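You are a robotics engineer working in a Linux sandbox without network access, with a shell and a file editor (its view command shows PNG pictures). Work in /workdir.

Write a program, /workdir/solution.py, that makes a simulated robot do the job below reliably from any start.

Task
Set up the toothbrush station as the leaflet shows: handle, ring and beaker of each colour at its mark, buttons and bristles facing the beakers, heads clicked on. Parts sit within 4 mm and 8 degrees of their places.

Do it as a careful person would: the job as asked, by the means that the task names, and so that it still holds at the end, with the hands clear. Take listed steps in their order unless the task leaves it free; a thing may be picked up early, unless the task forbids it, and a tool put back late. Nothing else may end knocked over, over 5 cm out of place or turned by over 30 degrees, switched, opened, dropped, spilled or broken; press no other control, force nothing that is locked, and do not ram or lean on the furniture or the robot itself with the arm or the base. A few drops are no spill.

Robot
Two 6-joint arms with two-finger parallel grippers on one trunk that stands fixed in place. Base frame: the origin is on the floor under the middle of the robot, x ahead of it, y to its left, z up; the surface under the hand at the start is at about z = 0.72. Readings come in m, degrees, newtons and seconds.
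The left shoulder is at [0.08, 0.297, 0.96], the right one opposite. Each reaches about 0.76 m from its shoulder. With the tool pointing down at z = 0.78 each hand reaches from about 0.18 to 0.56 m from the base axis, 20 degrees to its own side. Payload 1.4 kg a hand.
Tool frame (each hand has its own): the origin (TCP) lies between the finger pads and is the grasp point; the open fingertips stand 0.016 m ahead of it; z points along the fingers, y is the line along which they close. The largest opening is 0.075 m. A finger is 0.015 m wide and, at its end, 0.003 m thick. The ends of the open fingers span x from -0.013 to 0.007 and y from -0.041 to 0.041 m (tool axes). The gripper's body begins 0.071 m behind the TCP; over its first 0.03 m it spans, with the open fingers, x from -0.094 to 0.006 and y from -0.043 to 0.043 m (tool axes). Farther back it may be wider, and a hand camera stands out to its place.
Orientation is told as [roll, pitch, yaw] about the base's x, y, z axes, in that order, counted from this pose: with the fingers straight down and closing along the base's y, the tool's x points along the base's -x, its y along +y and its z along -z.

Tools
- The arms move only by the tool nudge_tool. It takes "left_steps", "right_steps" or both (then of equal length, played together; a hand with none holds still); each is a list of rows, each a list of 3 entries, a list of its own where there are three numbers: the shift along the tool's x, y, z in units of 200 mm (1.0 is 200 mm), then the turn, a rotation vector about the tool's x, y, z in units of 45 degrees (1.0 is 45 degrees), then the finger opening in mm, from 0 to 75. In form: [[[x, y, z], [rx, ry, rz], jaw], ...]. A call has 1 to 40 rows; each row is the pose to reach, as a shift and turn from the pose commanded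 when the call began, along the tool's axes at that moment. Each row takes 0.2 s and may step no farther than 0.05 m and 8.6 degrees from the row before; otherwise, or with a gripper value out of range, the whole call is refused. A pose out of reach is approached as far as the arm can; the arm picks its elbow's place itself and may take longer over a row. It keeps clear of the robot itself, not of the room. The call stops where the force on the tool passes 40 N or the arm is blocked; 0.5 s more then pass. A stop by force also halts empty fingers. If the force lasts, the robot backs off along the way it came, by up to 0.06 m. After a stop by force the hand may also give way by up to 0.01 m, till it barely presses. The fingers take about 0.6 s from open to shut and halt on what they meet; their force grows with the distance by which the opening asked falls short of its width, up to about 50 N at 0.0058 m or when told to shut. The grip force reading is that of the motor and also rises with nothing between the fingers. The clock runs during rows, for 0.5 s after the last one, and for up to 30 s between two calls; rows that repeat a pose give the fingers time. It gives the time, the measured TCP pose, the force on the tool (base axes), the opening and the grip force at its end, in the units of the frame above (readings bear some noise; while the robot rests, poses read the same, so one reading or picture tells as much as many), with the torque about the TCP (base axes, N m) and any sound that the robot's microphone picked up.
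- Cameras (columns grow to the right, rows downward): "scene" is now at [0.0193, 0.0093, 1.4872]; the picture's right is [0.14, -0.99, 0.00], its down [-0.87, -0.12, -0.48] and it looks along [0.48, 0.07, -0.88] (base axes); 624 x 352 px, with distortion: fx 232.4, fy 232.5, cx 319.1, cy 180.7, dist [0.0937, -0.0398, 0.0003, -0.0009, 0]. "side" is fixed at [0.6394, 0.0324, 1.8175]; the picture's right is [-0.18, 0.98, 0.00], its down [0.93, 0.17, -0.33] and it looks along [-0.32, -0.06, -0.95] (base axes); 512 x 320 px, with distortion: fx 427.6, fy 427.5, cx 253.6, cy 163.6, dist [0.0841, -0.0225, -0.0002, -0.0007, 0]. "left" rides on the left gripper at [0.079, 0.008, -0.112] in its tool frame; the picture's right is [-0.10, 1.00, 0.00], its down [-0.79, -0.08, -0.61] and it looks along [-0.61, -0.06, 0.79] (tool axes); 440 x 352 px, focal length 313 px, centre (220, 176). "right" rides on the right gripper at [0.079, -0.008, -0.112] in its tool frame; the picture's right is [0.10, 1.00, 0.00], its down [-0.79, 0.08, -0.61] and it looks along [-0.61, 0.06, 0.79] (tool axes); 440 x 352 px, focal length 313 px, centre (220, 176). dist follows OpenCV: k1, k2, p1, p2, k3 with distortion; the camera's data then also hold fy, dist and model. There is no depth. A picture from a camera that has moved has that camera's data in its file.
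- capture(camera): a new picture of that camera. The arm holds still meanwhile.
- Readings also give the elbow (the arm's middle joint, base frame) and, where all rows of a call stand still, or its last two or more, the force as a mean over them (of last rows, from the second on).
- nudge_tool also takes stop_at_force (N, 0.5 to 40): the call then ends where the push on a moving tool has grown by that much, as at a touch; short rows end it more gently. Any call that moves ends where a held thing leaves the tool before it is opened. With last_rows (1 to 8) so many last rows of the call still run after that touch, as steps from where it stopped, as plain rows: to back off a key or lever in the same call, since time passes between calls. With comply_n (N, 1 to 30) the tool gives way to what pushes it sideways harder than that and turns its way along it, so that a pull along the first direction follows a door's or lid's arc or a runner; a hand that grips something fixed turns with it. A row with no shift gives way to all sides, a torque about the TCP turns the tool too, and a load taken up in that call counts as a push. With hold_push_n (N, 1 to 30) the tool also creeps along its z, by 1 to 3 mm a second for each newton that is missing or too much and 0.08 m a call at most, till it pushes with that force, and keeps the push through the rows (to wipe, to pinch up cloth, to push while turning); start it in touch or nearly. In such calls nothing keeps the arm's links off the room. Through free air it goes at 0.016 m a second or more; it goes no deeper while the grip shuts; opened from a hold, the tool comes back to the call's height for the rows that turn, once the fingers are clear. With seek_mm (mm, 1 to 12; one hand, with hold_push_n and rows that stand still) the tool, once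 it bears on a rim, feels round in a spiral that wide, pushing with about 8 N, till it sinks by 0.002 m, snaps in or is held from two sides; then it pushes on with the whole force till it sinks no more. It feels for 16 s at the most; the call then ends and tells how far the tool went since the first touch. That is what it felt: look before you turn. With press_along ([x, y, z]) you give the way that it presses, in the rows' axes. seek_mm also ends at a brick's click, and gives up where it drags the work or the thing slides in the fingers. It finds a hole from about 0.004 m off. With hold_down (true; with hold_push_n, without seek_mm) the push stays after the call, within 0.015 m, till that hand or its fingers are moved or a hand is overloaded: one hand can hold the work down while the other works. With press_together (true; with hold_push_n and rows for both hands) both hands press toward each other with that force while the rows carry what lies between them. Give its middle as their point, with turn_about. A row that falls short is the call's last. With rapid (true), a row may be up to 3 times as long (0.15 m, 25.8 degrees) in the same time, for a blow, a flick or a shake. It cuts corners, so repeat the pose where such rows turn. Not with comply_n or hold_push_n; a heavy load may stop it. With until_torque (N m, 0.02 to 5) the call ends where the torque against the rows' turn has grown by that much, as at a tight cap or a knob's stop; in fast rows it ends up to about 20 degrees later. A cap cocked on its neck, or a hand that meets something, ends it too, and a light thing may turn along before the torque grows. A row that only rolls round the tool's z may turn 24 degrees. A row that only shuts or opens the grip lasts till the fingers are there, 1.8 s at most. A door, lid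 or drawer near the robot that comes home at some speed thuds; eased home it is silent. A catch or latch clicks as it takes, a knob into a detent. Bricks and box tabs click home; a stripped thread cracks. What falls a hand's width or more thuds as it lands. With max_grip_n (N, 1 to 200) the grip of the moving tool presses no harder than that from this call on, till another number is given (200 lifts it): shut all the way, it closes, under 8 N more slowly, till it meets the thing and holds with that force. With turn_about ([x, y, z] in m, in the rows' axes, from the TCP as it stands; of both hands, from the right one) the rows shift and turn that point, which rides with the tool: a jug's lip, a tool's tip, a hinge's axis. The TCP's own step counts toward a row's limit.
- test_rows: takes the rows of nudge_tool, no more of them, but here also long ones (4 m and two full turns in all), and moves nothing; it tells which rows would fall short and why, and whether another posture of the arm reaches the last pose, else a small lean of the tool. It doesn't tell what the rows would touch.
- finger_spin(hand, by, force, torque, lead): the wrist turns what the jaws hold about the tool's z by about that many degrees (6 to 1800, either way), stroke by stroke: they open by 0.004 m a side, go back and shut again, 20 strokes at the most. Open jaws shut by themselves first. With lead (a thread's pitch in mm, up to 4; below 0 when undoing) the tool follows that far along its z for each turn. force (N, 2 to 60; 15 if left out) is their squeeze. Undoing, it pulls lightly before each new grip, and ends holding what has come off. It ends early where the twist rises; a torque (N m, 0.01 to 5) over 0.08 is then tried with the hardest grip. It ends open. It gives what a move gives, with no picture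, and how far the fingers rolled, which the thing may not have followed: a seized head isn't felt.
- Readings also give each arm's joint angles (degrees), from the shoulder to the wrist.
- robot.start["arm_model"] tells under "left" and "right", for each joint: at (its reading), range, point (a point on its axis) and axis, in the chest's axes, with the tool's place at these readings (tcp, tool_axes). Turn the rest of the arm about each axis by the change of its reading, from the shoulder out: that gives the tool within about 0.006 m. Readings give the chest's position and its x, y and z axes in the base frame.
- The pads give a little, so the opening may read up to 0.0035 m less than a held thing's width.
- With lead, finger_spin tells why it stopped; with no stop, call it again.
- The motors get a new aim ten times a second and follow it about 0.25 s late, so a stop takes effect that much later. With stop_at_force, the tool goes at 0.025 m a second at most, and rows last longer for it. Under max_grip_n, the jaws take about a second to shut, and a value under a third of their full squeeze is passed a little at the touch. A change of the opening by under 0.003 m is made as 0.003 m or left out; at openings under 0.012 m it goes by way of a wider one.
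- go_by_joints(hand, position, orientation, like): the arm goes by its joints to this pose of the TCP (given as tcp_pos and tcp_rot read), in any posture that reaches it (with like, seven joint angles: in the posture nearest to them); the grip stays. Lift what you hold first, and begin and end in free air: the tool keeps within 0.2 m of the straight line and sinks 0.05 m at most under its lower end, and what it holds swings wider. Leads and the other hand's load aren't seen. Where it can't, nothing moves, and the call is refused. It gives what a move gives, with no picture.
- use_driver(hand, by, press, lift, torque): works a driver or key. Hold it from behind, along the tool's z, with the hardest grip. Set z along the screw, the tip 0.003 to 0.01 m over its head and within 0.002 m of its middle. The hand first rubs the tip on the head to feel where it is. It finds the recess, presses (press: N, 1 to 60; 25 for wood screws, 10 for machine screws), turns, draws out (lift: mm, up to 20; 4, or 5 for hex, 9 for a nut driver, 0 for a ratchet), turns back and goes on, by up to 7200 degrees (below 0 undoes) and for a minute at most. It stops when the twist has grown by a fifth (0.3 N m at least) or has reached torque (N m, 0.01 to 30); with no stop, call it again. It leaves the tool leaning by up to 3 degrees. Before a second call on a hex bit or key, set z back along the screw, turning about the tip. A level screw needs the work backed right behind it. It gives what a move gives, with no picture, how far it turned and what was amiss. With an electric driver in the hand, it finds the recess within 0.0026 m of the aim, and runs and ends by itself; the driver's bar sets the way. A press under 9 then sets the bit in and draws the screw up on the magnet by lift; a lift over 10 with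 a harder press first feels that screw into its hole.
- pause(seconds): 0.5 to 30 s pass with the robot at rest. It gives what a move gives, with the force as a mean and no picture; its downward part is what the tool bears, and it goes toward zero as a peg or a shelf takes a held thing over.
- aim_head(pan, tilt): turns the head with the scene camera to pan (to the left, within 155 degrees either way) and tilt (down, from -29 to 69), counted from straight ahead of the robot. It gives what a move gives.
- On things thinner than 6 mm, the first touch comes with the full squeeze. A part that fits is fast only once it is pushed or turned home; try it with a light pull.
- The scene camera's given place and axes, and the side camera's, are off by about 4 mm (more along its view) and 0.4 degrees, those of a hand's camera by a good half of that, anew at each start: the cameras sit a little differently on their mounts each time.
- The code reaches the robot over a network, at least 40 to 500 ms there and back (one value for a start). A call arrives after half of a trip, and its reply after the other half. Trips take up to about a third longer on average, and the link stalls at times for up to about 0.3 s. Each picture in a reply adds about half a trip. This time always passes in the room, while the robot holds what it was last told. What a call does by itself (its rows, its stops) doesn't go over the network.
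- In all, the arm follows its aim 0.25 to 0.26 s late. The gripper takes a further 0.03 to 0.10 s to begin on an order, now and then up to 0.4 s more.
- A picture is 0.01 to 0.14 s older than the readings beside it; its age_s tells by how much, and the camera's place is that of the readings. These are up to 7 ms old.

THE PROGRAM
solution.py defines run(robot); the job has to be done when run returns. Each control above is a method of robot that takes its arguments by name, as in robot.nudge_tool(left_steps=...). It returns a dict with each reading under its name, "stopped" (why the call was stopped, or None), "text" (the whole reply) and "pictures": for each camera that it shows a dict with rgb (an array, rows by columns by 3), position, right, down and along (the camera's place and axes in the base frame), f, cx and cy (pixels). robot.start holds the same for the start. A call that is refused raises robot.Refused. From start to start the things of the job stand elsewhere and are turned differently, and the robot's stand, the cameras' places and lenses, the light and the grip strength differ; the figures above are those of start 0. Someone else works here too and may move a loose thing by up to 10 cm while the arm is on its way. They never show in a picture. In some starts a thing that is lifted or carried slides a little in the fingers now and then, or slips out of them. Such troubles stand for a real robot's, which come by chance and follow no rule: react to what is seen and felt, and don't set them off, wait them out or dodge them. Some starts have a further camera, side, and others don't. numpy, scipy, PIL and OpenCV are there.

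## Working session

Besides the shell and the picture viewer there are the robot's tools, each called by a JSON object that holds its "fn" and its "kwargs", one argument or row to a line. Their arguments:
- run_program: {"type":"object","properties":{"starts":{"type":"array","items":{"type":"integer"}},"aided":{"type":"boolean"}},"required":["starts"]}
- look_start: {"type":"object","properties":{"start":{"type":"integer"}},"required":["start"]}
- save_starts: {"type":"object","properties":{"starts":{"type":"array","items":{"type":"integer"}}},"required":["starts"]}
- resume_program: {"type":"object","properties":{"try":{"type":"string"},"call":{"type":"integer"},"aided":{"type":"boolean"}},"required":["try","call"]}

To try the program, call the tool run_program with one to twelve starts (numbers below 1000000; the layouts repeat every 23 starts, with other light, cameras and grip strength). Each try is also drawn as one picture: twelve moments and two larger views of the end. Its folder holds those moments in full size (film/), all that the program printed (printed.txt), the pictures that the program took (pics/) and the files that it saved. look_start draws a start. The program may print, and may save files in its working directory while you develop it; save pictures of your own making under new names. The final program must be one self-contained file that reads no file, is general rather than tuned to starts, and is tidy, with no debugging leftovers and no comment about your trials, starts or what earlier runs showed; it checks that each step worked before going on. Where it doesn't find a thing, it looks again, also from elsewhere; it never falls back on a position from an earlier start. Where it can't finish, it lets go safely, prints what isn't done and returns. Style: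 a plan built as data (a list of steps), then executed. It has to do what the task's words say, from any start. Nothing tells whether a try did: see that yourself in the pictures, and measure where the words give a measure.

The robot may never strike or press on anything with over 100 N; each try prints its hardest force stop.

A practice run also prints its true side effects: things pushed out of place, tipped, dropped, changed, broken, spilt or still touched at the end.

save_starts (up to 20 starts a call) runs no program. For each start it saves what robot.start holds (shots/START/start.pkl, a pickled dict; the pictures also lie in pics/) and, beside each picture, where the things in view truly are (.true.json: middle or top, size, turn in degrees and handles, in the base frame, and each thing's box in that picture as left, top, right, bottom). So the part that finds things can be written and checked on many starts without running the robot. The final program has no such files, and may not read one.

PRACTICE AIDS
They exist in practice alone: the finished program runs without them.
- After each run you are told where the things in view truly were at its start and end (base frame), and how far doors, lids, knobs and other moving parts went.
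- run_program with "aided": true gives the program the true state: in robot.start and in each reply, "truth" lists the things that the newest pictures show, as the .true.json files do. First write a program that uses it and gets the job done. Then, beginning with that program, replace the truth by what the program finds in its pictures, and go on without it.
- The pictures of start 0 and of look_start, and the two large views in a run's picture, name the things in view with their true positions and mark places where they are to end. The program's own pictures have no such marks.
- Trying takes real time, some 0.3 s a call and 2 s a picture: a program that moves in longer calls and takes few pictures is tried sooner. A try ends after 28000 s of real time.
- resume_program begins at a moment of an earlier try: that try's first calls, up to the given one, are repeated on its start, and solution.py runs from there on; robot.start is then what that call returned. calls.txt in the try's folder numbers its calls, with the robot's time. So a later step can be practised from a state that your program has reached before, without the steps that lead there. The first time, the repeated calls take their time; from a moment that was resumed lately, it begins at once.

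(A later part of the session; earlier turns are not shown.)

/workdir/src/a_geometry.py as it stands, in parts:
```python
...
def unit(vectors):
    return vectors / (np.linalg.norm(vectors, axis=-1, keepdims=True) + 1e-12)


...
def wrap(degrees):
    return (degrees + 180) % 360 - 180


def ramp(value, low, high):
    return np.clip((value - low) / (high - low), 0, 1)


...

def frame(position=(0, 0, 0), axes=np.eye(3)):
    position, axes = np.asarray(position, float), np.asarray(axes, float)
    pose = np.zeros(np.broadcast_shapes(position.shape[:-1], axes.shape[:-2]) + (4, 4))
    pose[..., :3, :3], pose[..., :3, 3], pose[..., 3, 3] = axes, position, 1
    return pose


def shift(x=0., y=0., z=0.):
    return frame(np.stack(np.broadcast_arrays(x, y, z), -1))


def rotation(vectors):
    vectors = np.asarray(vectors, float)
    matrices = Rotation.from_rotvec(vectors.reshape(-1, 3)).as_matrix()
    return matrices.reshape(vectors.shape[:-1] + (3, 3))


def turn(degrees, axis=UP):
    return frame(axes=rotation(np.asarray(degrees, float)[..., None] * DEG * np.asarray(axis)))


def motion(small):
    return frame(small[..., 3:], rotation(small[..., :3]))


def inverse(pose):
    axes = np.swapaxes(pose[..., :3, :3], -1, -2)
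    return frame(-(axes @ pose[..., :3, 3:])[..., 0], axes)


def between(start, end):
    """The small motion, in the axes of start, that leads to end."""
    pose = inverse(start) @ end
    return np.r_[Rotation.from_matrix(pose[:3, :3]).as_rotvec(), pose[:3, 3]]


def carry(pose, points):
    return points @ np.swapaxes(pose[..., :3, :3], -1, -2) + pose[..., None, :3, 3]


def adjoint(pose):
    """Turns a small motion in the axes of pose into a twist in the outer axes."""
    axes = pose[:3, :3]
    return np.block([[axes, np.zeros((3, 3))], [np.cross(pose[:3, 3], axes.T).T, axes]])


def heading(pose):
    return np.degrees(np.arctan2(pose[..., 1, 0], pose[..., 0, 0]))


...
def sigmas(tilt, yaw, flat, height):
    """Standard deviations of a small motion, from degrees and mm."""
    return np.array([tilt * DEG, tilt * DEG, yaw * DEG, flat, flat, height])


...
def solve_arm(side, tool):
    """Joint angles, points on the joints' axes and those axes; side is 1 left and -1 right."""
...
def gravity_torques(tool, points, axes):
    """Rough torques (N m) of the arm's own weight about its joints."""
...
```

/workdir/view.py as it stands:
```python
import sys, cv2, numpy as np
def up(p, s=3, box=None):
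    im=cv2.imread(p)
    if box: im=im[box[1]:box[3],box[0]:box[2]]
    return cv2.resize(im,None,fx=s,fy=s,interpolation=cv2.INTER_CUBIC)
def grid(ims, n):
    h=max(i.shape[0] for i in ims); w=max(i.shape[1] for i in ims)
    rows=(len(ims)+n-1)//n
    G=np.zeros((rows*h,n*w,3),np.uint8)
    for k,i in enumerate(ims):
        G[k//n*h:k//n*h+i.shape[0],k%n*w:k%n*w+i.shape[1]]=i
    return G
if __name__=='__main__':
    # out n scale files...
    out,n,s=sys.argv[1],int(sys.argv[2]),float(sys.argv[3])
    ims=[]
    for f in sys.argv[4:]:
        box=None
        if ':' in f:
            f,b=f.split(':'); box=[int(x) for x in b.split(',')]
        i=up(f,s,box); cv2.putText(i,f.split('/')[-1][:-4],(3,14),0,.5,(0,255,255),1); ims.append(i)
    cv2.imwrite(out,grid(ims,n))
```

```bash
cd /workdir/src; cat > b_shapes.py <<'E'
# ---------------------------------------------------------------------------- shapes

class Solid:
    """A convex piece of one colour; one with a window shows only through that other piece."""

    def __init__(self, colour, points, window=None):
        self.colour, self.window = colour, window
        self.points = points = np.asarray(points, float)
        hull = ConvexHull(points)
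        self.planes = np.unique(hull.equations.round(5), axis=0)
        self.centre = (points.min(0) + points.max(0)) / 2
        self.radius = np.linalg.norm(points - self.centre, axis=1).max()
        self.inner = points.mean(0)
        face, corner = np.nonzero(hull.neighbors > np.arange(len(hull.neighbors))[:, None])
        normals = hull.equations[np.c_[face, hull.neighbors[face, corner]], :3]
        ends = points[hull.simplices[face[:, None], (corner[:, None] + [1, 2]) % 3]]
        sharp = dot(normals[:, 0], normals[:, 1]) < .9999
        self.edges, self.edge_normals = ends[sharp], normals[sharp]

    def distance(self, points):
        """At most the distance to the surface; below zero inside."""
        return (points @ self.planes[:, :3].T + self.planes[:, 3]).max(-1)

    def entry(self, eye, rays):
        """How far along each ray the piece begins; infinite where the ray misses it."""
        slopes = rays @ self.planes[:, :3].T
        crossings = -(self.planes[:, :3] @ eye + self.planes[:, 3]) / (slopes + 1e-12)
        enter = np.where(slopes < 0, crossings, -np.inf).max(1)
        leave = np.where(slopes < 0, np.inf, crossings).min(1)
        return np.where((enter < leave) & (enter > 0), enter, np.inf)


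def spread_along(edges, counts):
    """Evenly spaced points on line segments, and the segment of each."""
    owner = np.repeat(np.arange(len(edges)), counts)
    share = (np.arange(len(owner)) - (np.cumsum(counts) - counts)[owner] + .5) / counts[owner]
    return edges[owner, 0] + share[:, None] * (edges[owner, 1] - edges[owner, 0]), owner


class Shape:
    """A rigid set of convex pieces, with a cloud of surface points for clearance checks."""

    def __init__(self, solids):
        self.solids = solids
        edges = np.concatenate([solid.edges for solid in solids])
        lengths = np.linalg.norm(edges[:, 1] - edges[:, 0], axis=1)
        cloud = np.r_[edges[:, 0], spread_along(edges, np.ceil(lengths / 3).astype(int))[0]]
        self.cloud = cloud[np.unique(np.round(cloud / 5), axis=0, return_index=True)[1]]
        self.height = edges[..., 2].max()
        self.centre = (edges.min((0, 1)) + edges.max((0, 1))) / 2


def lathe(levels, x=0., y=0.):
    """Corner points of a round body, from (height, radius) pairs."""
    angles = (np.arange(32) + .5) * np.pi / 16
    return np.array([(x + r * np.cos(a), y + r * np.sin(a), z) for z, r in levels for a in angles])


def box(xs, ys, zs):
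    return grid(xs, ys, zs)


def bevelled(levels):
    """Corner points of a bar with cut corners, from (height, half width, half depth, cut)."""
    return np.array([(sx * (a - dx), sy * (b - dy), z) for z, a, b, cut in levels
                     for sx, sy in grid((-1, 1), (-1, 1)) for dx, dy in ((cut, 0), (0, cut))])


BRUSH_COLOURS = ('blue', 'pink', 'green', 'yellow')
MARK_X = dict(zip(BRUSH_COLOURS, (-111., -37., 37., 111.)), mint=-74., sand=0., orange=74.)
POCKET_Y, RECESS_Y, BLOCK_FRONT = 40., -28., 18.
BASE_HALF = np.array([148., 62.])
PLATE_TOP, BLOCK_TOP, SEAT_Z = 16., 34., 10.
SHOULDER_Z, COLLAR_TOP, SHAFT_TOP = 118., 125., 143.
RING_HEIGHT = 8.


def base_shape():
    xs = (-BASE_HALF[0], BASE_HALF[0])
    solids = [Solid('white', box(xs, (-BASE_HALF[1], BASE_HALF[1]), (0, PLATE_TOP))),
              Solid('white', box(xs, (BLOCK_FRONT, BASE_HALF[1]), (PLATE_TOP, BLOCK_TOP)))]
    film = (BLOCK_TOP - .1, BLOCK_TOP + .05)
    for colour, x in MARK_X.items():
        if colour not in BRUSH_COLOURS:
            solids.append(Solid('hole', lathe([(z, 13.5) for z in film], x, POCKET_Y)))
            continue
        recess = Solid('hole', lathe([(PLATE_TOP - .1, 25), (PLATE_TOP + .05, 25)], x, RECESS_Y))
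        solids += [recess,
                   Solid(colour, lathe([(SEAT_Z, 20), (SEAT_Z + .3, 20)], x, RECESS_Y), recess),
                   Solid(colour, box((x - 12, x + 12), (20.3, 27.5), film)),
                   Solid('hole', box((x - 12.4, x + 12.4), (POCKET_Y - 10.4, POCKET_Y + 10.4), film))]
    return Shape(solids)


def handle_shape(colour):
    button = lathe([(9.8, 5.), (11., 5.)])[:, [0, 2, 1]] * [1, -1, 1] + [0, 0, 85.]
    return Shape([Solid(colour, bevelled([(0, 12, 10, 4), (SHOULDER_Z - 2, 12, 10, 4),
                                          (SHOULDER_Z, 10.5, 8.5, 3)])),
                  Solid('white', button),
                  Solid('white', lathe([(SHOULDER_Z, 5.), (COLLAR_TOP, 5.)])),
                  Solid(None, lathe([(COLLAR_TOP, 2.2), (SHAFT_TOP, 2.2)]))])


def ring_shape(colour):
    return Shape([Solid(colour, lathe([(0, 9.5), (RING_HEIGHT, 9.5)]))])


def head_shape():
    return Shape([Solid('white', lathe([(0, 6.), (10, 6.5), (20, 5.5), (36, 3.2)])),
                  Solid('white', lathe([(36, 3.2), (47, 3.)])),
                  Solid('white', box((-5, 5), (-2.5, 2.5), (47, 70))),
                  Solid(None, box((-4.5, 4.5), (-13, -2.5), (49, 68)))])


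def dispenser_shape(colour):
    return Shape([Solid('white', lathe([(0, 13), (28, 13)])),
                  Solid(colour, lathe([(28, 13), (85, 13)])),
                  Solid('white', lathe([(85, 13), (90, 13)])),
                  Solid('white', lathe([(90, 11), (106, 11), (108, 9)]))])


def timer_shape():
    return Shape([Solid('cork', lathe([(0, 13), (6, 13)])),
                  Solid('sand', lathe([(8, 8), (20, 8), (30, 3)])),
                  Solid('cork', lathe([(76, 13), (82, 13)]))])


def beaker_shape(colour):
    return Shape([Solid(colour, lathe([(0, 24), (78, 26)]))])


def finger_shape(side):
    """A finger in the tool's axes, with its pad at y = 0."""
    tip = [(4.5, 0, 16), (4.5, 2, 16), (-4.5, 0, 14), (-4.5, 2, 14)]
    kink = [(4, 0, -9.5), (4, 8, -9.5), (-27, 0, -9.5), (-27, 8, -9.5)]
    root = [(4, 0, -61), (4, 25.5, -61), (4, 25.5, -51), (-70, 0, -55), (-70, 25.5, -61)]
    return Shape([Solid('dark', np.array(points) * [1, side, 1])
                  for points in (tip + kink, kink + root)])


def palm_shape(side):
    """The gripper's body, its motor and the camera, in the tool's axes."""
    return Shape([Solid(None, box((-94, 7), (-46, 46), (-101, -62))),
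                  Solid(None, lathe([(-210, 36), (-101, 36)], -44)),
                  Solid(None, box((66, 102), (8 * side - 15, 8 * side + 15), (-140, -104))),
                  Solid(None, box((-10, 70), (8 * side - 8, 8 * side + 8), (-160, -128)))])


E
cat > c_belief.py <<'E'
# ---------------------------------------------------------------------------- estimation

class Belief:
    """An error-state Kalman filter over the arms' errors and the poses of all bodies."""

    def __init__(self, size=400):
        self.error, self.covariance = np.zeros(size), np.zeros((size, size))
        self.used, self.members = 0, []

    def claim(self, member, deviations):
        slot = slice(self.used, self.used + len(deviations))
        self.used = slot.stop
        self.covariance[slot, slot] = np.diag(np.square(deviations))
        self.members.append(member)
        return slot

    def fuse(self, sensitivity, information, pull):
        """Takes in a measurement of sensitivity @ error, given in information form."""
        cross = self.covariance @ sensitivity.T
        gain = cross @ np.linalg.inv(np.eye(len(pull)) + information @ sensitivity @ cross)
        self.covariance -= gain @ information @ cross.T
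        self.covariance = (self.covariance + self.covariance.T) / 2
        change = gain @ pull
        for member in self.members:
            member.correct(change[member.slot])


class Body:
    """A rigid body whose pose is estimated relative to a parent (None is the room)."""

    def __init__(self, belief, parent, local, deviations, shape=None, name=''):
        self.belief, self.parent, self.local, self.shape, self.name = (belief, parent, local,
                                                                       shape, name)
        self.slot = belief.claim(self, deviations)

    @property
    def pose(self):
        return self.parent.pose @ self.local if self.parent else self.local

    def correct(self, change):
        self.local = self.local @ motion(change)

    def sensitivity(self):
        """How the filter's errors move this body, as twists in the room's axes."""
        twists = self.parent.sensitivity() if self.parent else np.zeros((6, len(self.belief.error)))
        twists[:, self.slot] += adjoint(self.pose)
        return twists

    def against(self, other):
        """How the filter's errors move this body relative to another, in its own axes."""
        twists = self.sensitivity() - (other.sensitivity() if other else 0)
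        return adjoint(inverse(self.pose)) @ twists

    def doubt(self, other):
        sensitivity = self.against(other)
        return sensitivity @ self.belief.covariance @ sensitivity.T

    def loosen(self, deviations, about=(0, 0, 0)):
        """Allows for an unknown motion about a point of the body."""
        spread = adjoint(frame(about)) * deviations
        self.belief.covariance[self.slot, self.slot] += spread @ spread.T

    def attach(self, parent):
        """Lets the body move with another parent from now on."""
        change = np.eye(len(self.belief.error))
        change[self.slot] = self.against(parent)
        self.belief.covariance = change @ self.belief.covariance @ change.T
        self.local = inverse(parent.pose) @ self.pose if parent else self.pose
        self.parent = parent

    def restart(self, parent, local, deviations):
        """Forgets what was known about the body."""
        self.parent, self.local = parent, local
        self.belief.covariance[self.slot], self.belief.covariance[:, self.slot] = 0, 0
        self.loosen(deviations)

    def assume(self, other, pose, deviations):
        """Takes in that the body is at pose; axes with an infinite deviation stay free."""
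        information = np.diag(1 / np.square(deviations))
        self.belief.fuse(self.against(other), information, information @ between(self.pose, pose))


class Tool:
    """Where a hand truly is: its reading, bent by joint offsets, sag and the stand's error."""

    OFFSETS, SAG, STAND, PLAY = slice(0, 6), slice(6, 12), slice(12, 18), slice(18, 24)
    PLAY_SIZE = np.array([.15 * DEG] * 3 + [.7] * 3)
    PLAY_LENGTH = 90.

    def __init__(self, belief, side, reading):
        self.belief, self.side, self.reading, self.parent = belief, side, reading, None
        self.errors = np.zeros(24)
        self.slot = belief.claim(self, np.r_[np.array([1.2, 1.2, 1.2, 2.5, 2.5, 2.5]) * DEG,
                                             np.array([0, .1, .2, 1.2, 1.5, .5]) * DEG,
                                             [1.2 * DEG] * 3, [6.] * 3, self.PLAY_SIZE])
        self.stand = frame(SHOULDER * [1, side, 1])
        self.pose = self.true_pose(reading)

    def true_pose(self, reading):
        _, points, axes = solve_arm(self.side, reading)
        torques = gravity_torques(reading, points, axes)
        bends = self.errors[self.OFFSETS] + self.errors[self.SAG] * torques
        joints = frame(points, rotation(axes * bends[..., None])) @ frame(-points)
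        pose = reading @ motion(self.errors[self.PLAY])
        for joint in reversed(range(6)):
            pose = joints[..., joint, :, :] @ pose
        return self.stand @ motion(self.errors[self.STAND]) @ inverse(self.stand) @ pose

    def reading_for(self, pose):
        """The reading at which the hand truly is at pose."""
        reading = pose
        for _ in range(4):
            reading = reading @ inverse(self.true_pose(reading)) @ pose
        return reading

    def correct(self, change):
        self.errors = self.errors + change
        self.pose = self.true_pose(self.reading)

    def sensitivity(self):
        _, points, axes = solve_arm(self.side, self.reading)
        joints = np.c_[axes, np.cross(points, axes)].T
        twists = np.zeros((6, len(self.belief.error)))
        twists[:, self.slot] = np.c_[joints, joints * gravity_torques(self.reading, points, axes),
                                     adjoint(self.stand), adjoint(self.pose)]
        return twists

    def read(self, reading):
        """Follows a new reading; the part of the error that no model explains fades on the way."""
        way = between(self.reading, reading)
        way = np.linalg.norm(way[3:]) + 200 * np.linalg.norm(way[:3])
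        self.reading = reading
        self.fade(np.exp(-way / self.PLAY_LENGTH))

    def fade(self, kept, size=1.):
        play = slice(self.slot.start + self.PLAY.start, self.slot.stop)
        covariance = self.belief.covariance
        covariance[play] *= kept
        covariance[:, play] *= kept
        covariance[play, play] += np.diag((1 - kept ** 2) * (size * self.PLAY_SIZE) ** 2)
        self.errors[self.PLAY] *= kept
        self.pose = self.true_pose(self.reading)


class Fixture:
    """A shape that sits at an exactly known pose on its parent."""

    def __init__(self, parent, shape, name=''):
        self.parent, self.shape, self.name, self.local = parent, shape, name, np.eye(4)
        self.belief = parent.belief

    pose, against, doubt = Body.pose, Body.against, Body.doubt

    def sensitivity(self):
        return self.parent.sensitivity()


E
cat > d_vision.py <<'E'
# ---------------------------------------------------------------------------- vision

# hue and its tolerance, the range of saturation, and the range of brightness as a share of white
COLOURS = {
    'blue': (209, 14, .42, 1.1, .14, 2), 'pink': (343, 20, .24, 1.1, .2, 2),
    'green': (132, 26, .24, 1.1, .14, 2), 'yellow': (48, 8, .56, 1.1, .2, 2),
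    'mint': (171, 12, .42, 1.1, .14, 2), 'orange': (25, 7, .60, 1.1, .2, 2),
    'sand': (268, 30, .16, 1.1, .14, 2), 'cork': (31, 9, .28, .66, .25, 2),
    'wood': (35, 10, .27, .66, .25, 2), 'white': (0, 999, -.1, .17, .42, 2),
    'dark': (0, 999, -.1, 1.1, -.1, .27), 'hole': (0, 999, -.1, .3, -.1, 2),
}
NEUTRAL = ('white', 'dark', 'hole')
LOOK_GAP = 1.6


def likeness(rgb, colour):
    """From 0 to 1, how much white-balanced pixels look like a colour."""
    hue, tolerance, pale, vivid, dim, bright = COLOURS[colour]
    hsv = cv2.cvtColor(np.float32(rgb).reshape(-1, 1, 3), cv2.COLOR_RGB2HSV).reshape(rgb.shape)
    return (ramp(abs(wrap(hsv[..., 0] - hue)), 1.3 * tolerance, .7 * tolerance)
            * ramp(hsv[..., 1], pale - .05, pale + .05) * ramp(hsv[..., 1], vivid + .05, vivid - .05)
            * ramp(hsv[..., 2], dim - .05, dim + .05) * ramp(hsv[..., 2], bright + .05, bright - .05))


def pick_pixels(image, pixels, border=cv2.BORDER_CONSTANT):
    flat = np.float32(pixels).reshape(-1, 2)
    padded = np.zeros((-(-len(flat) // 1024) * 1024 + 1024, 2), np.float32)
    padded[:len(flat)] = flat
    values = cv2.remap(image, padded.reshape(-1, 1024, 2), None, cv2.INTER_LINEAR, borderMode=border)
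    return values.reshape((-1,) + image.shape[2:])[:len(flat)].reshape(
        pixels.shape[:-1] + image.shape[2:])


def picture_pose(picture):
    axes = np.array([picture['right'], picture['down'], picture['along']]).T
    return frame(np.array(picture['position']) * 1000, Rotation.from_matrix(axes).as_matrix())


class View:
    """One picture, with the camera body that took it and the bodies that may show in it."""

    def __init__(self, picture, camera, white, bodies):
        rgb = picture['rgb']
        self.focal, self.middle = picture['f'], np.array([picture['cx'], picture['cy']]) - .5
        if 'dist' in picture:
            lens = np.array([[self.focal, 0, self.middle[0]], [0, self.focal, self.middle[1]],
                             [0, 0, 1]])
            rgb = cv2.undistort(rgb, lens, np.array(picture['dist']))
        self.rgb = cv2.GaussianBlur(np.float32(rgb / white), (0, 0), .6)
        self.size = np.array(rgb.shape[1::-1])
        self.camera, self.bodies, self.maps = camera, bodies, {}

    def project(self, pose, points):
        seen = carry(inverse(self.camera.pose) @ pose, points)
        return seen[..., :2] / np.maximum(seen[..., 2:], 1) * self.focal + self.middle

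    def rays(self, pixels):
        rays = np.c_[(pixels - self.middle) / self.focal, np.ones(len(pixels))]
        return unit(rays) @ self.camera.pose[:3, :3].T

    def within(self, pixels, margin=4):
        return ((pixels > margin) & (pixels < self.size - 1 - margin)).all(-1)

    def cast(self, pixels, body, pose):
        """The first piece that each pixel shows, its body and its distance, with body at pose."""
        eye, rays = self.camera.pose[:3, 3], self.rays(pixels)
        depth = np.full(len(pixels), np.inf)
        pieces, owners = np.full(len(pixels), None), np.full(len(pixels), None)
        for other in {*self.bodies, body}:
            back = inverse(pose if other is body else other.pose)
            local_eye, local_rays = back[:3, :3] @ eye + back[:3, 3], rays @ back[:3, :3].T
            for solid in other.shape.solids:
                toward = solid.centre - local_eye
                if solid.window or toward @ toward < solid.radius ** 2:
                    continue
                near = np.nonzero(local_rays @ toward > np.sqrt(toward @ toward - solid.radius ** 2))[0]
                if len(near):
                    entry = solid.entry(local_eye, local_rays[near])
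                    nearer = entry < depth[near]
                    hit = near[nearer]
                    depth[hit], pieces[hit], owners[hit] = entry[nearer], solid, other
        return pieces, owners, depth

    def contour(self, body, pose, spacing):
        """Points on the pieces' silhouettes, the outward normals there, and their pieces."""
        eye = (inverse(pose) @ self.camera.pose)[:3, 3]
        found = []
        for solid in body.shape.solids:
            facing = dot(solid.edge_normals, (eye - solid.edges[:, 0])[:, None]) > 0
            edges = solid.edges[facing[:, 0] != facing[:, 1]]
            if solid.colour is None or not len(edges):
                continue
            ends = self.project(pose, edges.reshape(-1, 3)).reshape(-1, 2, 2)
            lengths = np.minimum(np.linalg.norm(ends[:, 1] - ends[:, 0], axis=1), 600) / spacing
            counts = np.diff(np.round(np.r_[0, np.cumsum(lengths)])).astype(int)
            points, owner = spread_along(edges, counts)
            normals = unit(np.cross(edges[:, 1] - edges[:, 0], edges[:, 0] - eye))[owner]
            normals *= np.sign(dot(normals, points - solid.inner))[:, None]
            found.append((points, normals, np.full(len(points), solid)))
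        return [np.concatenate(column) for column in zip(*found)]

    def outline(self, body, pose, spacing=3.):
        """The part of the contour that should show in this picture."""
        points, normals, solids = self.contour(body, pose, spacing)
        relative = inverse(self.camera.pose) @ pose
        seen, pixels = carry(relative, points), self.project(pose, points)
        outward = unit((normals @ relative[:3, :3].T)[:, :2])
        keep = np.nonzero(self.within(pixels) & (seen[:, 2] > 30))[0]
        probes = np.r_[pixels[keep] - LOOK_GAP * outward[keep], pixels[keep] + LOOK_GAP * outward[keep]]
        pieces, owners, depth = (np.split(a, 2) for a in self.cast(probes, body, pose))
        distance = np.linalg.norm(seen[keep], axis=1)
        shows = np.zeros(len(keep), bool)
        for k, solid in enumerate(solids[keep]):
            inside, outside, own = pieces[0][k], pieces[1][k], owners[1][k] is body
            if solid.window:
                shows[k] = inside is solid.window and outside is solid.window
            elif inside is solid and owners[0][k] is body:
                merges = outside and outside.colour == solid.colour and (
                    own or solid.colour not in NEUTRAL)
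                shows[k] = not merges and (own or depth[1][k] > distance[k] - 6)
        keep = keep[shows]
        return points[keep], normals[keep], solids[keep], pixels[keep], outward[keep]

    def find_edges(self, solids, pixels, outward, reach):
        """For each outline point the best colour step across it, and how sure that step is."""
        steps = np.arange(-reach - 2.5, reach + 2.6, .5)
        line = pixels[:, None] + steps[:, None] * outward[:, None]
        aside = outward[:, None, ::-1] * [1, -1]
        profile = sum(pick_pixels(self.rgb, line + k * aside, cv2.BORDER_REPLICATE)
                      for k in (-1, 0, 1)) / 3
        colours = np.array([solid.colour for solid in solids])
        alike = np.zeros(profile.shape[:2])
        for colour in set(colours):
            alike[colours == colour] = likeness(profile[colours == colour], colour)
        inner, outer = profile[:, :-8], profile[:, 8:]
        change = profile[:, 5:-3] - profile[:, 3:-5]
        tinted = ~np.isin(colours, NEUTRAL)[:, None]
        shading = unit(inner) * dot(change, unit(inner))[..., None]
        strength = np.linalg.norm(change - .75 * tinted[..., None] * shading, axis=-1)
        fitting = alike[:, :-8] * (1 - np.where(tinted, .9, .6) * alike[:, 8:])
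        holes = colours == 'hole'
        fitting[holes] = (alike[:, 8:] * (change.sum(-1) > 0) * (outer.min(-1) > .4))[holes]
        peaks = (strength[:, 1:-1] >= strength[:, :-2]) & (strength[:, 1:-1] > strength[:, 2:])
        merit = (fitting * strength / (strength + .03))[:, 1:-1] * peaks * (strength[:, 1:-1] > .012)
        places = steps[5:-5]
        rows, best = np.arange(len(pixels)), (merit * np.exp(-(places / reach) ** 2)).argmax(1)
        before, at, after = (strength[rows, best + k] for k in range(3))
        offset = places[best] + .25 * np.clip((before - after) / (before - 2 * at + after - 1e-9), -1, 1)
        return pixels + offset[:, None] * outward, ramp(merit[rows, best], .03, .35)

    def track(self, body, guess, doubt):
        """Fits the body's outline to the picture, from a small motion guess off its pose.

        Gives the fitted motion, the measurement in information form, the number of outline
        points that should show, and the share of them that lie on an edge.
        """
        home, state = body.pose, np.r_[guess, 0, 0, 0]
        prior = np.zeros((9, 9))
        prior[:6, :6], prior[6:, 6:] = np.linalg.inv(doubt), np.diag([1 / .25 ** 2, 100, 100])
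        for reach in (5., 3.5, 2.5, 2.):
            points, normals, solids, pixels, outward = self.outline(body, home @ motion(state[:6]))
            if len(points) < 8:
                return Fit(state[:6], None, None, len(points), 0.)
            edges, sure = self.find_edges(solids, pixels, outward, reach)
            for _ in range(3):
                pose = home @ motion(state[:6])
                relative = inverse(self.camera.pose) @ pose
                gain = self.focal / carry(relative, points)[:, 2] / np.linalg.norm(
                    (normals @ relative[:3, :3].T)[:, :2], axis=1)
                slopes = np.c_[gain[:, None] * np.c_[np.cross(points, normals), normals],
                               np.ones(len(points)), outward]
                misses = dot(edges - self.project(pose, points), outward) - slopes[:, 6:] @ state[6:]
                weights = sure / (1 + (misses / (reach / 4)) ** 2) ** 2 / (
                    .6 ** 2 * max(1, len(points) / 150))
                information = slopes.T @ (slopes * weights[:, None])
                pull = slopes.T @ (weights * misses) + information @ state
                state = np.linalg.solve(information + prior, pull)
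        share = np.mean((sure > .3) & (abs(misses) < 1))
        folded = information[:6, 6:] @ np.linalg.inv(information[6:, 6:] + prior[6:, 6:])
        return Fit(state[:6], information[:6, :6] - folded @ information[6:, :6],
                   pull[:6] - folded @ pull[6:], len(points), share)

    def evidence(self, colour, body):
        """A map from -1 to 1 for a colour, zero where a gripper or a known look-alike shows."""
        if (colour, body) not in self.maps:
            evidence = np.float32(2 * likeness(self.rgb, colour) - 1)
            for other in self.bodies:
                for solid in other.shape.solids if other is not body else ():
                    in_front = isinstance(other, Fixture) and other.parent is self.camera.parent
                    if in_front or solid.colour == colour:
                        self.paint(evidence, other.pose, solid, 0)
            self.maps[colour, body] = cv2.GaussianBlur(evidence, (0, 0), 1.)
        return self.maps[colour, body]

    def paint(self, image, pose, solid, value):
        if (carry(inverse(self.camera.pose) @ pose, solid.points)[:, 2] > 15).all():
            corners = np.int32(np.clip(self.project(pose, solid.points), -4000, 4000).round())
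            cv2.fillConvexPoly(image, cv2.convexHull(corners), value)

    def scores(self, body, pose, candidates, occluded=True):
        """How well the colours just inside and outside the outline agree at poses near pose."""
        bodies, self.bodies = self.bodies, self.bodies if occluded else []
        points, normals, solids, _, _ = self.outline(body, pose, 2.)
        self.bodies = bodies
        useful = np.nonzero([solid.colour != 'hole' for solid in solids])[0]
        useful = useful[::max(1, len(useful) // 60)]
        total = np.zeros(len(candidates))
        colours = np.array([solid.colour for solid in solids[useful]])
        for colour in set(colours):
            these = useful[colours == colour]
            distance = np.linalg.norm(carry(pose, points[these]) - self.camera.pose[:3, 3], axis=1)
            gap = normals[these] * np.clip(2.2 * distance / self.focal, 1.5, 4)[:, None]
            inside, outside = (pick_pixels(self.evidence(colour, body),
                                           self.project(candidates, points[these] + sign * gap))
                               for sign in (-1, 1))
            total += np.minimum(inside, (inside - outside) / 2).sum(1)
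        return total / max(len(useful), 10)

    def search(self, body, doubt, rounds=3):
        """The small motion, drawn from the doubt, at which the body's colours agree best."""
        random = np.random.default_rng(0)
        root, home = np.linalg.cholesky(doubt), body.pose
        draws = random.normal(size=(2500, 6)) * 1.4
        for size in .35 * .45 ** np.arange(rounds):
            merit = self.scores(body, home, home @ motion(draws @ root.T))
            merit -= .004 * dot(draws, draws)
            best = draws[np.argsort(-merit)[:12]]
            draws = np.r_[best, np.repeat(best, 50, 0) + random.normal(size=(600, 6)) * size]
        return root @ best[0]


class Fit:
    def __init__(self, small, information, pull, count, share):
        self.small, self.information, self.pull = small, information, pull
        self.count, self.share = count, share


E
cd ..; cat > dev.py <<'E'
import pickle,glob,sys
exec(''.join(open(f).read() for f in sorted(glob.glob('/workdir/src/[a-d]_*.py'))))
from view import grid as tiles
np.set_printoptions(precision=2,suppress=True,linewidth=190)
def tool_of(r,h): return frame(np.array(r[h+'_tcp_pos'])*1000,Rotation.from_euler('xyz',r[h+'_tcp_rot'],degrees=True).as_matrix())@FINGERS_DOWN
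def mount(side):
    along=unit(np.array([-.6088,-.060*side,.791])); right=unit(np.array([-.098*side,.9952,0])); 
    return frame([79.5,7.8*side,-112],Rotation.from_matrix(np.array([right,np.cross(along,right),along]).T).as_matrix())
def overlay(view,bodies,s=3,box=None,edges=True):
    im=cv2.resize(np.uint8(np.clip(view.rgb*215,0,255))[...,::-1],None,fx=s,fy=s,interpolation=cv2.INTER_CUBIC)
    for b in bodies:
        P,N,S,px,o=view.outline(b,b.pose)
        if not len(P): continue
        e,sure=view.find_edges(S,px,o,2.5)
        for p,q,w in zip(px,e,sure):
            c=np.int32((p+.5)*s); im[c[1]-1:c[1]+1,c[0]-1:c[0]+1]=(0,0,255) if w<.3 or np.linalg.norm(p-q)>1 else (0,255,0)
    im=im[::-1,::-1]
    if box: im=im[box[1]*s:box[3]*s,box[0]*s:box[2]*s]
    return np.ascontiguousarray(im)
E
python - <<'E'
exec(open('dev.py').read())
for side,h in((1,'left'),(-1,'right')):
    A=[]
    for s in range(23):
        d=pickle.load(open(f'shots/{s}/start.pkl','rb')); A.append(between(mount(side),inverse(tool_of(d,h))@picture_pose(d['pictures'][h])))
    A=np.array(A)*np.r_[[57.3]*3,[1]*3]; print(A.mean(0),A.std(0))
E
```

```text
[-0.01  0.02 -0.03  0.08 -0.23  0.24] [0.05 0.04 0.06 0.6  0.61 0.44]
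[ 0.   -0.01  0.01  0.01  0.09 -0.07] [0.05 0.06 0.06 0.23 0.22 0.2 ]
```

```bash
cd /workdir; python - <<'E'
exec(open('dev.py').read())
for run in ('006_start1','008_start0','008_start1'):
  L=[e for e in pickle.load(open(f'runs/{run}/log.pkl','rb')) if 'pic' in e]
  for side,h in((1,'left'),(-1,'right')):
    A=np.array([between(mount(side),inverse(tool_of(e['r'],h))@picture_pose(e['pic'])) for e in L if e['h']==h])*np.r_[[57.3]*3,[1]*3]; print(run,h,np.median(A,0),A.std(0),len(A))
for s in range(8):
    d=pickle.load(open(f'shots/{s}/start.pkl','rb')); print(between(mount(1),inverse(tool_of(d,'left'))@picture_pose(d['pictures']['left']))*np.r_[[57.3]*3,[1]*3])
E
```

```text
006_start1 left [ 0.02  0.   -0.07  0.21 -0.66 -0.28] [0.09 0.09 0.08 0.42 0.49 0.55] 20
006_start1 right [ 0.03  0.03  0.04  0.13 -0.13 -0.17] [0.08 0.05 0.05 0.26 0.23 0.23] 26
008_start0 left [-0.06  0.06 -0.02  0.18  0.21  1.02] [0.03 0.05 0.07 0.38 0.25 0.2 ] 12
008_start0 right [-0.07 -0.01 -0.    0.22  0.17  0.19] [0.03 0.03 0.02 0.24 0.19 0.19] 11
008_start1 left [ 0.05  0.04 -0.02  0.5  -0.58 -0.35] [0.03 0.04 0.03 0.3  0.13 0.15] 12
008_start1 right [ 0.04  0.01  0.04  0.23 -0.   -0.15] [0.08 0.03 0.05 0.26 0.26 0.15] 11
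[-0.05  0.04 -0.02 -0.13  0.81  0.99]
[ 0.04  0.01 -0.05  0.41 -0.75  0.13]
[ 0.   -0.   -0.11  0.8  -0.58 -0.16]
[ 0.12  0.07 -0.07  0.1   0.77  0.67]
[-0.03  0.02 -0.14  0.67  0.41  0.7 ]
[-0.01  0.08  0.   -0.44 -0.53 -0.25]
[-0.   -0.01 -0.04 -0.35  0.42  1.  ]
[ 0.05  0.11 -0.04 -0.39 -0.73 -0.16]
```

```bash
cd /workdir; python - <<'E'
exec(open('dev.py').read())
for run in ('006_start1','008_start0','008_start1'):
  L=[e for e in pickle.load(open(f'runs/{run}/log.pkl','rb')) if 'pic' in e]
  for side,h in((1,'left'),(-1,'right')):
    A=np.array([((picture_pose(e['pic'])@inverse(mount(side)))[:3,3]-tool_of(e['r'],h)[:3,3]) for e in L if e['h']==h]); print(run,h,np.median(A,0),A.std(0),len(A))
    if run=='008_start0': print(A.T)
E
```

```text
006_start1 left [-0.62  0.55 -0.36] [0.65 0.46 0.53] 20
006_start1 right [-0.41  0.16 -0.03] [0.25 0.27 0.27] 26
008_start0 left [ 1.12  0.11 -0.15] [0.16 0.17 0.12] 12
[[ 1.13  1.23  1.13  1.57  0.99  1.08  1.34  1.05  1.36  1.12  1.12  1.09]
 [-0.18  0.24 -0.18 -0.15 -0.22  0.17 -0.    0.14  0.21  0.07  0.19  0.18]
 [-0.18 -0.29 -0.21 -0.23  0.16 -0.07 -0.29 -0.2  -0.03 -0.02 -0.12 -0.13]]
008_start0 right [0.31 0.27 0.22] [0.18 0.15 0.21] 11
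[[-0.15  0.6   0.32  0.49  0.28  0.31  0.16  0.31  0.32  0.2   0.19]
 [ 0.27 -0.07  0.    0.27  0.3   0.34  0.27  0.36  0.39  0.43  0.09]
 [ 0.44  0.07  0.23  0.08  0.16  0.4   0.22  0.58  0.57 -0.04  0.02]]
008_start1 left [-0.52  0.73 -0.44] [0.13 0.19 0.12] 12
008_start1 right [-0.27  0.19 -0.04] [0.24 0.12 0.19] 11
```

```bash
cd /workdir; cat >> dev.py <<'E'
SH={'base':base_shape(),'head':head_shape(),'sand timer':timer_shape()}
def shape_for(n):
    c=n.split()[0]
    if 'base' in n: return base_shape()
    if 'handle' in n: return handle_shape(c)
    if 'ring' in n: return ring_shape(c)
    if 'beaker' in n: return beaker_shape(c)
    if 'dispenser' in n: return dispenser_shape(c)
    if 'timer' in n: return timer_shape()
    if 'head' in n: return head_shape()
def true_pose(t): return frame([t['centre'][0]*1e3,t['centre'][1]*1e3,t['foot_top_z'][0]*1e3])@turn(t['yaw'])
class Rig:
    def __init__(s,start):
        s.b=Belief(); s.tool={}; s.cam={}; s.fix={}; s.things={}; s.white={}
        for side,h in((1,'left'),(-1,'right')):
            t=s.tool[h]=Tool(s.b,side,tool_of(start,h)); s.cam[h]=Body(s.b,t,mount(side),np.r_[[.35*DEG]*3,2.,2.,3.])
            s.fix[h]=[Fixture(t,finger_shape(1)),Fixture(t,finger_shape(-1)),Fixture(t,palm_shape(side))]; s.white[h]=np.array([215.,215,215])
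    def add(s,n,pose,dev): s.things[n]=Body(s.b,None,pose,dev,shape_for(n),n); return s.things[n]
    def view(s,e):
        h=e['h']
        for g in s.tool:
            s.tool[g].read(picture_pose(e['pic'])@inverse(mount(s.tool[g].side)) if g==h else tool_of(e['r'],g)); w=e['r'][g+'_width']*500
            s.fix[g][0].local=shift(0,w); s.fix[g][1].local=shift(0,-w)
        return View(e['pic'],s.cam[h],s.white[h],list(s.things.values())+s.fix['left']+s.fix['right'])
    def observe(s,v,b,verbose=True):
        D=b.doubt(v.camera)+np.diag(sigmas(.2,.2,.3,.3)**2)
        c=carry(b.pose,b.shape.centre[None]); dist=np.linalg.norm(c-v.camera.pose[:3,3])
        px=np.sqrt(np.linalg.eigvalsh(D[3:,3:])[-1])*v.focal/dist
        g=v.search(b,D) if px>1.5 else np.zeros(6)
        f=v.track(b,g,D); chi=f.small@np.linalg.solve(D,f.small)
        if verbose: print(f'  {b.name[:22]:22} px {px:.1f} n {f.count} share {f.share:.2f} chi {chi:.1f}',f.small*np.r_[[57.3]*3,1,1,1])
        if f.share>.45 and f.count>15: s.b.fuse(b.against(v.camera),f.information,f.pull)
        return f
E
cat > t1.py <<'E'
exec(open('dev.py').read())
import time
L=[e for e in pickle.load(open('runs/006_start1/log.pkl','rb')) if e['tag']=='view']
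rig=Rig(pickle.load(open('shots/1/start.pkl','rb')))
base=rig.add('base',frame([380,-3,720])@turn(-121),sigmas(.1,3,8,1))
ims=[]
for k,e in enumerate(L):
    t=time.time(); v=rig.view(e); rig.observe(v,base)
    if k in(0,5,21,27): ims.append(overlay(v,[base],2))
print(time.time()-t, base.pose[:3,3],heading(base.pose))
cv2.imwrite('v/a.png',tiles(ims,2))
E
python t1.py
```

```text
  base                   px 30.1 n 868 share 0.92 chi 4.4 [ -0.94   4.63  -2.52 -17.42   5.1   -1.58]
  base                   px 3.6 n 694 share 0.80 chi 2.0 [-0.26 -0.1   0.22 -1.44 -1.47 -3.73]
  base                   px 1.8 n 724 share 0.87 chi 4.2 [ 0.05  0.1   0.37 -1.82  1.44 -0.42]
  base                   px 1.8 n 693 share 0.93 chi 5.1 [-0.29 -0.13  0.01  0.48 -4.23 -1.27]
  base                   px 2.1 n 1054 share 0.85 chi 1.1 [-0.08 -0.08 -0.19  0.15 -0.31 -1.01]
  base                   px 2.3 n 786 share 0.97 chi 1.3 [-0.03 -0.23 -0.03 -1.06  0.9  -0.2 ]
  base                   px 1.1 n 728 share 0.82 chi 0.4 [-0.   -0.11  0.11 -0.05 -0.01  0.18]
  base                   px 1.0 n 798 share 0.87 chi 1.6 [ 0.05 -0.02 -0.08  1.12  0.35 -0.02]
  base                   px 1.7 n 590 share 0.98 chi 3.5 [-0.15 -0.21 -0.03  1.31 -2.66 -1.19]
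  base                   px 1.0 n 697 share 0.97 chi 11.9 [ 0.19 -0.05  0.13 -0.58  2.98  0.62]
  base                   px 1.0 n 681 share 0.91 chi 0.9 [ 0.11 -0.03 -0.13  0.33  0.97  0.33]
  base                   px 1.3 n 758 share 0.95 chi 3.2 [ 0.02  0.08  0.13 -1.6   0.42  0.18]
  base                   px 1.3 n 867 share 0.97 chi 1.8 [ 0.1  -0.1   0.08 -0.16 -1.03 -0.39]
  base                   px 1.1 n 868 share 0.87 chi 3.5 [-0.03 -0.04 -0.18  1.79 -0.82 -0.07]
  base                   px 0.9 n 832 share 0.97 chi 2.2 [ 0.05  0.06  0.17 -1.13  0.54 -0.01]
  base                   px 0.9 n 797 share 0.85 chi 5.6 [-0.04 -0.02 -0.16  1.82 -1.02  0.  ]
  base                   px 1.0 n 694 share 0.86 chi 1.9 [-0.08  0.03  0.16 -1.13 -0.78 -0.59]
  base                   px 0.9 n 722 share 0.89 chi 3.9 [-0.03  0.03 -0.16  1.61 -0.36 -0.22]
  base                   px 1.0 n 759 share 0.95 chi 0.8 [-0.06  0.06 -0.09 -0.29 -0.76  0.22]
  base                   px 1.1 n 815 share 0.90 chi 1.4 [-0.   -0.08  0.18 -0.71  0.19 -0.07]
  base                   px 30.3 n 822 share 0.97 chi 1.4 [-0.32  0.16 -1.97 -1.58 -9.91  6.15]
  base                   px 3.8 n 724 share 0.81 chi 1.3 [-0.23  0.51 -0.12 -1.1  -0.03  0.66]
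  base                   px 3.1 n 847 share 0.88 chi 2.1 [-0.07  0.18 -0.06  0.08  1.25 -0.43]
  base                   px 2.7 n 620 share 0.95 chi 5.8 [-0.24 -0.09 -0.19  1.81  3.21  1.19]
  base                   px 1.5 n 712 share 0.97 chi 1.6 [-0.37  0.07  0.09  0.07  0.22  0.61]
  base                   px 1.4 n 792 share 0.85 chi 1.8 [-0.01 -0.17  0.03  0.72 -1.25 -0.82]
  base                   px 1.2 n 778 share 0.88 chi 3.3 [ 0.1   0.03 -0.1   0.36  1.51 -0.34]
  base                   px 1.6 n 629 share 0.96 chi 1.6 [-0.09  0.01  0.17 -0.67 -0.56  0.72]
  base                   px 1.2 n 758 share 0.86 chi 4.3 [ 0.13  0.09 -0.23 -0.13  1.73  0.26]
  base                   px 1.2 n 657 share 0.97 chi 2.0 [-0.02 -0.2  -0.12  0.85  1.03 -0.38]
  base                   px 1.3 n 685 share 0.86 chi 2.0 [-0.04 -0.04  0.04 -0.05 -1.21 -0.78]
  base                   px 1.5 n 977 share 0.86 chi 0.6 [-0.02 -0.03 -0.11  0.61  0.3  -0.39]
  base                   px 1.1 n 816 share 0.96 chi 5.0 [-0.12 -0.15  0.2   0.32 -2.   -0.51]
  base                   px 1.2 n 994 share 0.90 chi 1.3 [ 0.05 -0.09  0.11  0.29 -0.78  0.17]
  base                   px 1.3 n 807 share 0.98 chi 1.2 [ 0.    0.03  0.09 -0.48 -0.77  0.1 ]
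  base                   px 1.3 n 808 share 0.99 chi 1.1 [-0.14 -0.01  0.14 -0.13 -0.83  0.15]
  base                   px 1.2 n 737 share 0.81 chi 0.7 [-0.07  0.15  0.09 -0.54 -0.46 -0.37]
  base                   px 0.8 n 755 share 0.79 chi 3.3 [ 0.01  0.06 -0.08  0.1   1.36  0.07]
  base                   px 0.9 n 717 share 0.84 chi 2.7 [-0.09 -0.14 -0.17  1.29  0.1  -0.88]
  base                   px 1.1 n 648 share 0.96 chi 1.1 [-0.03 -0.2  -0.02  1.03  0.18 -0.06]
0.04577946662902832 [383.45  -7.09 719.93] -121.33386200706352
```

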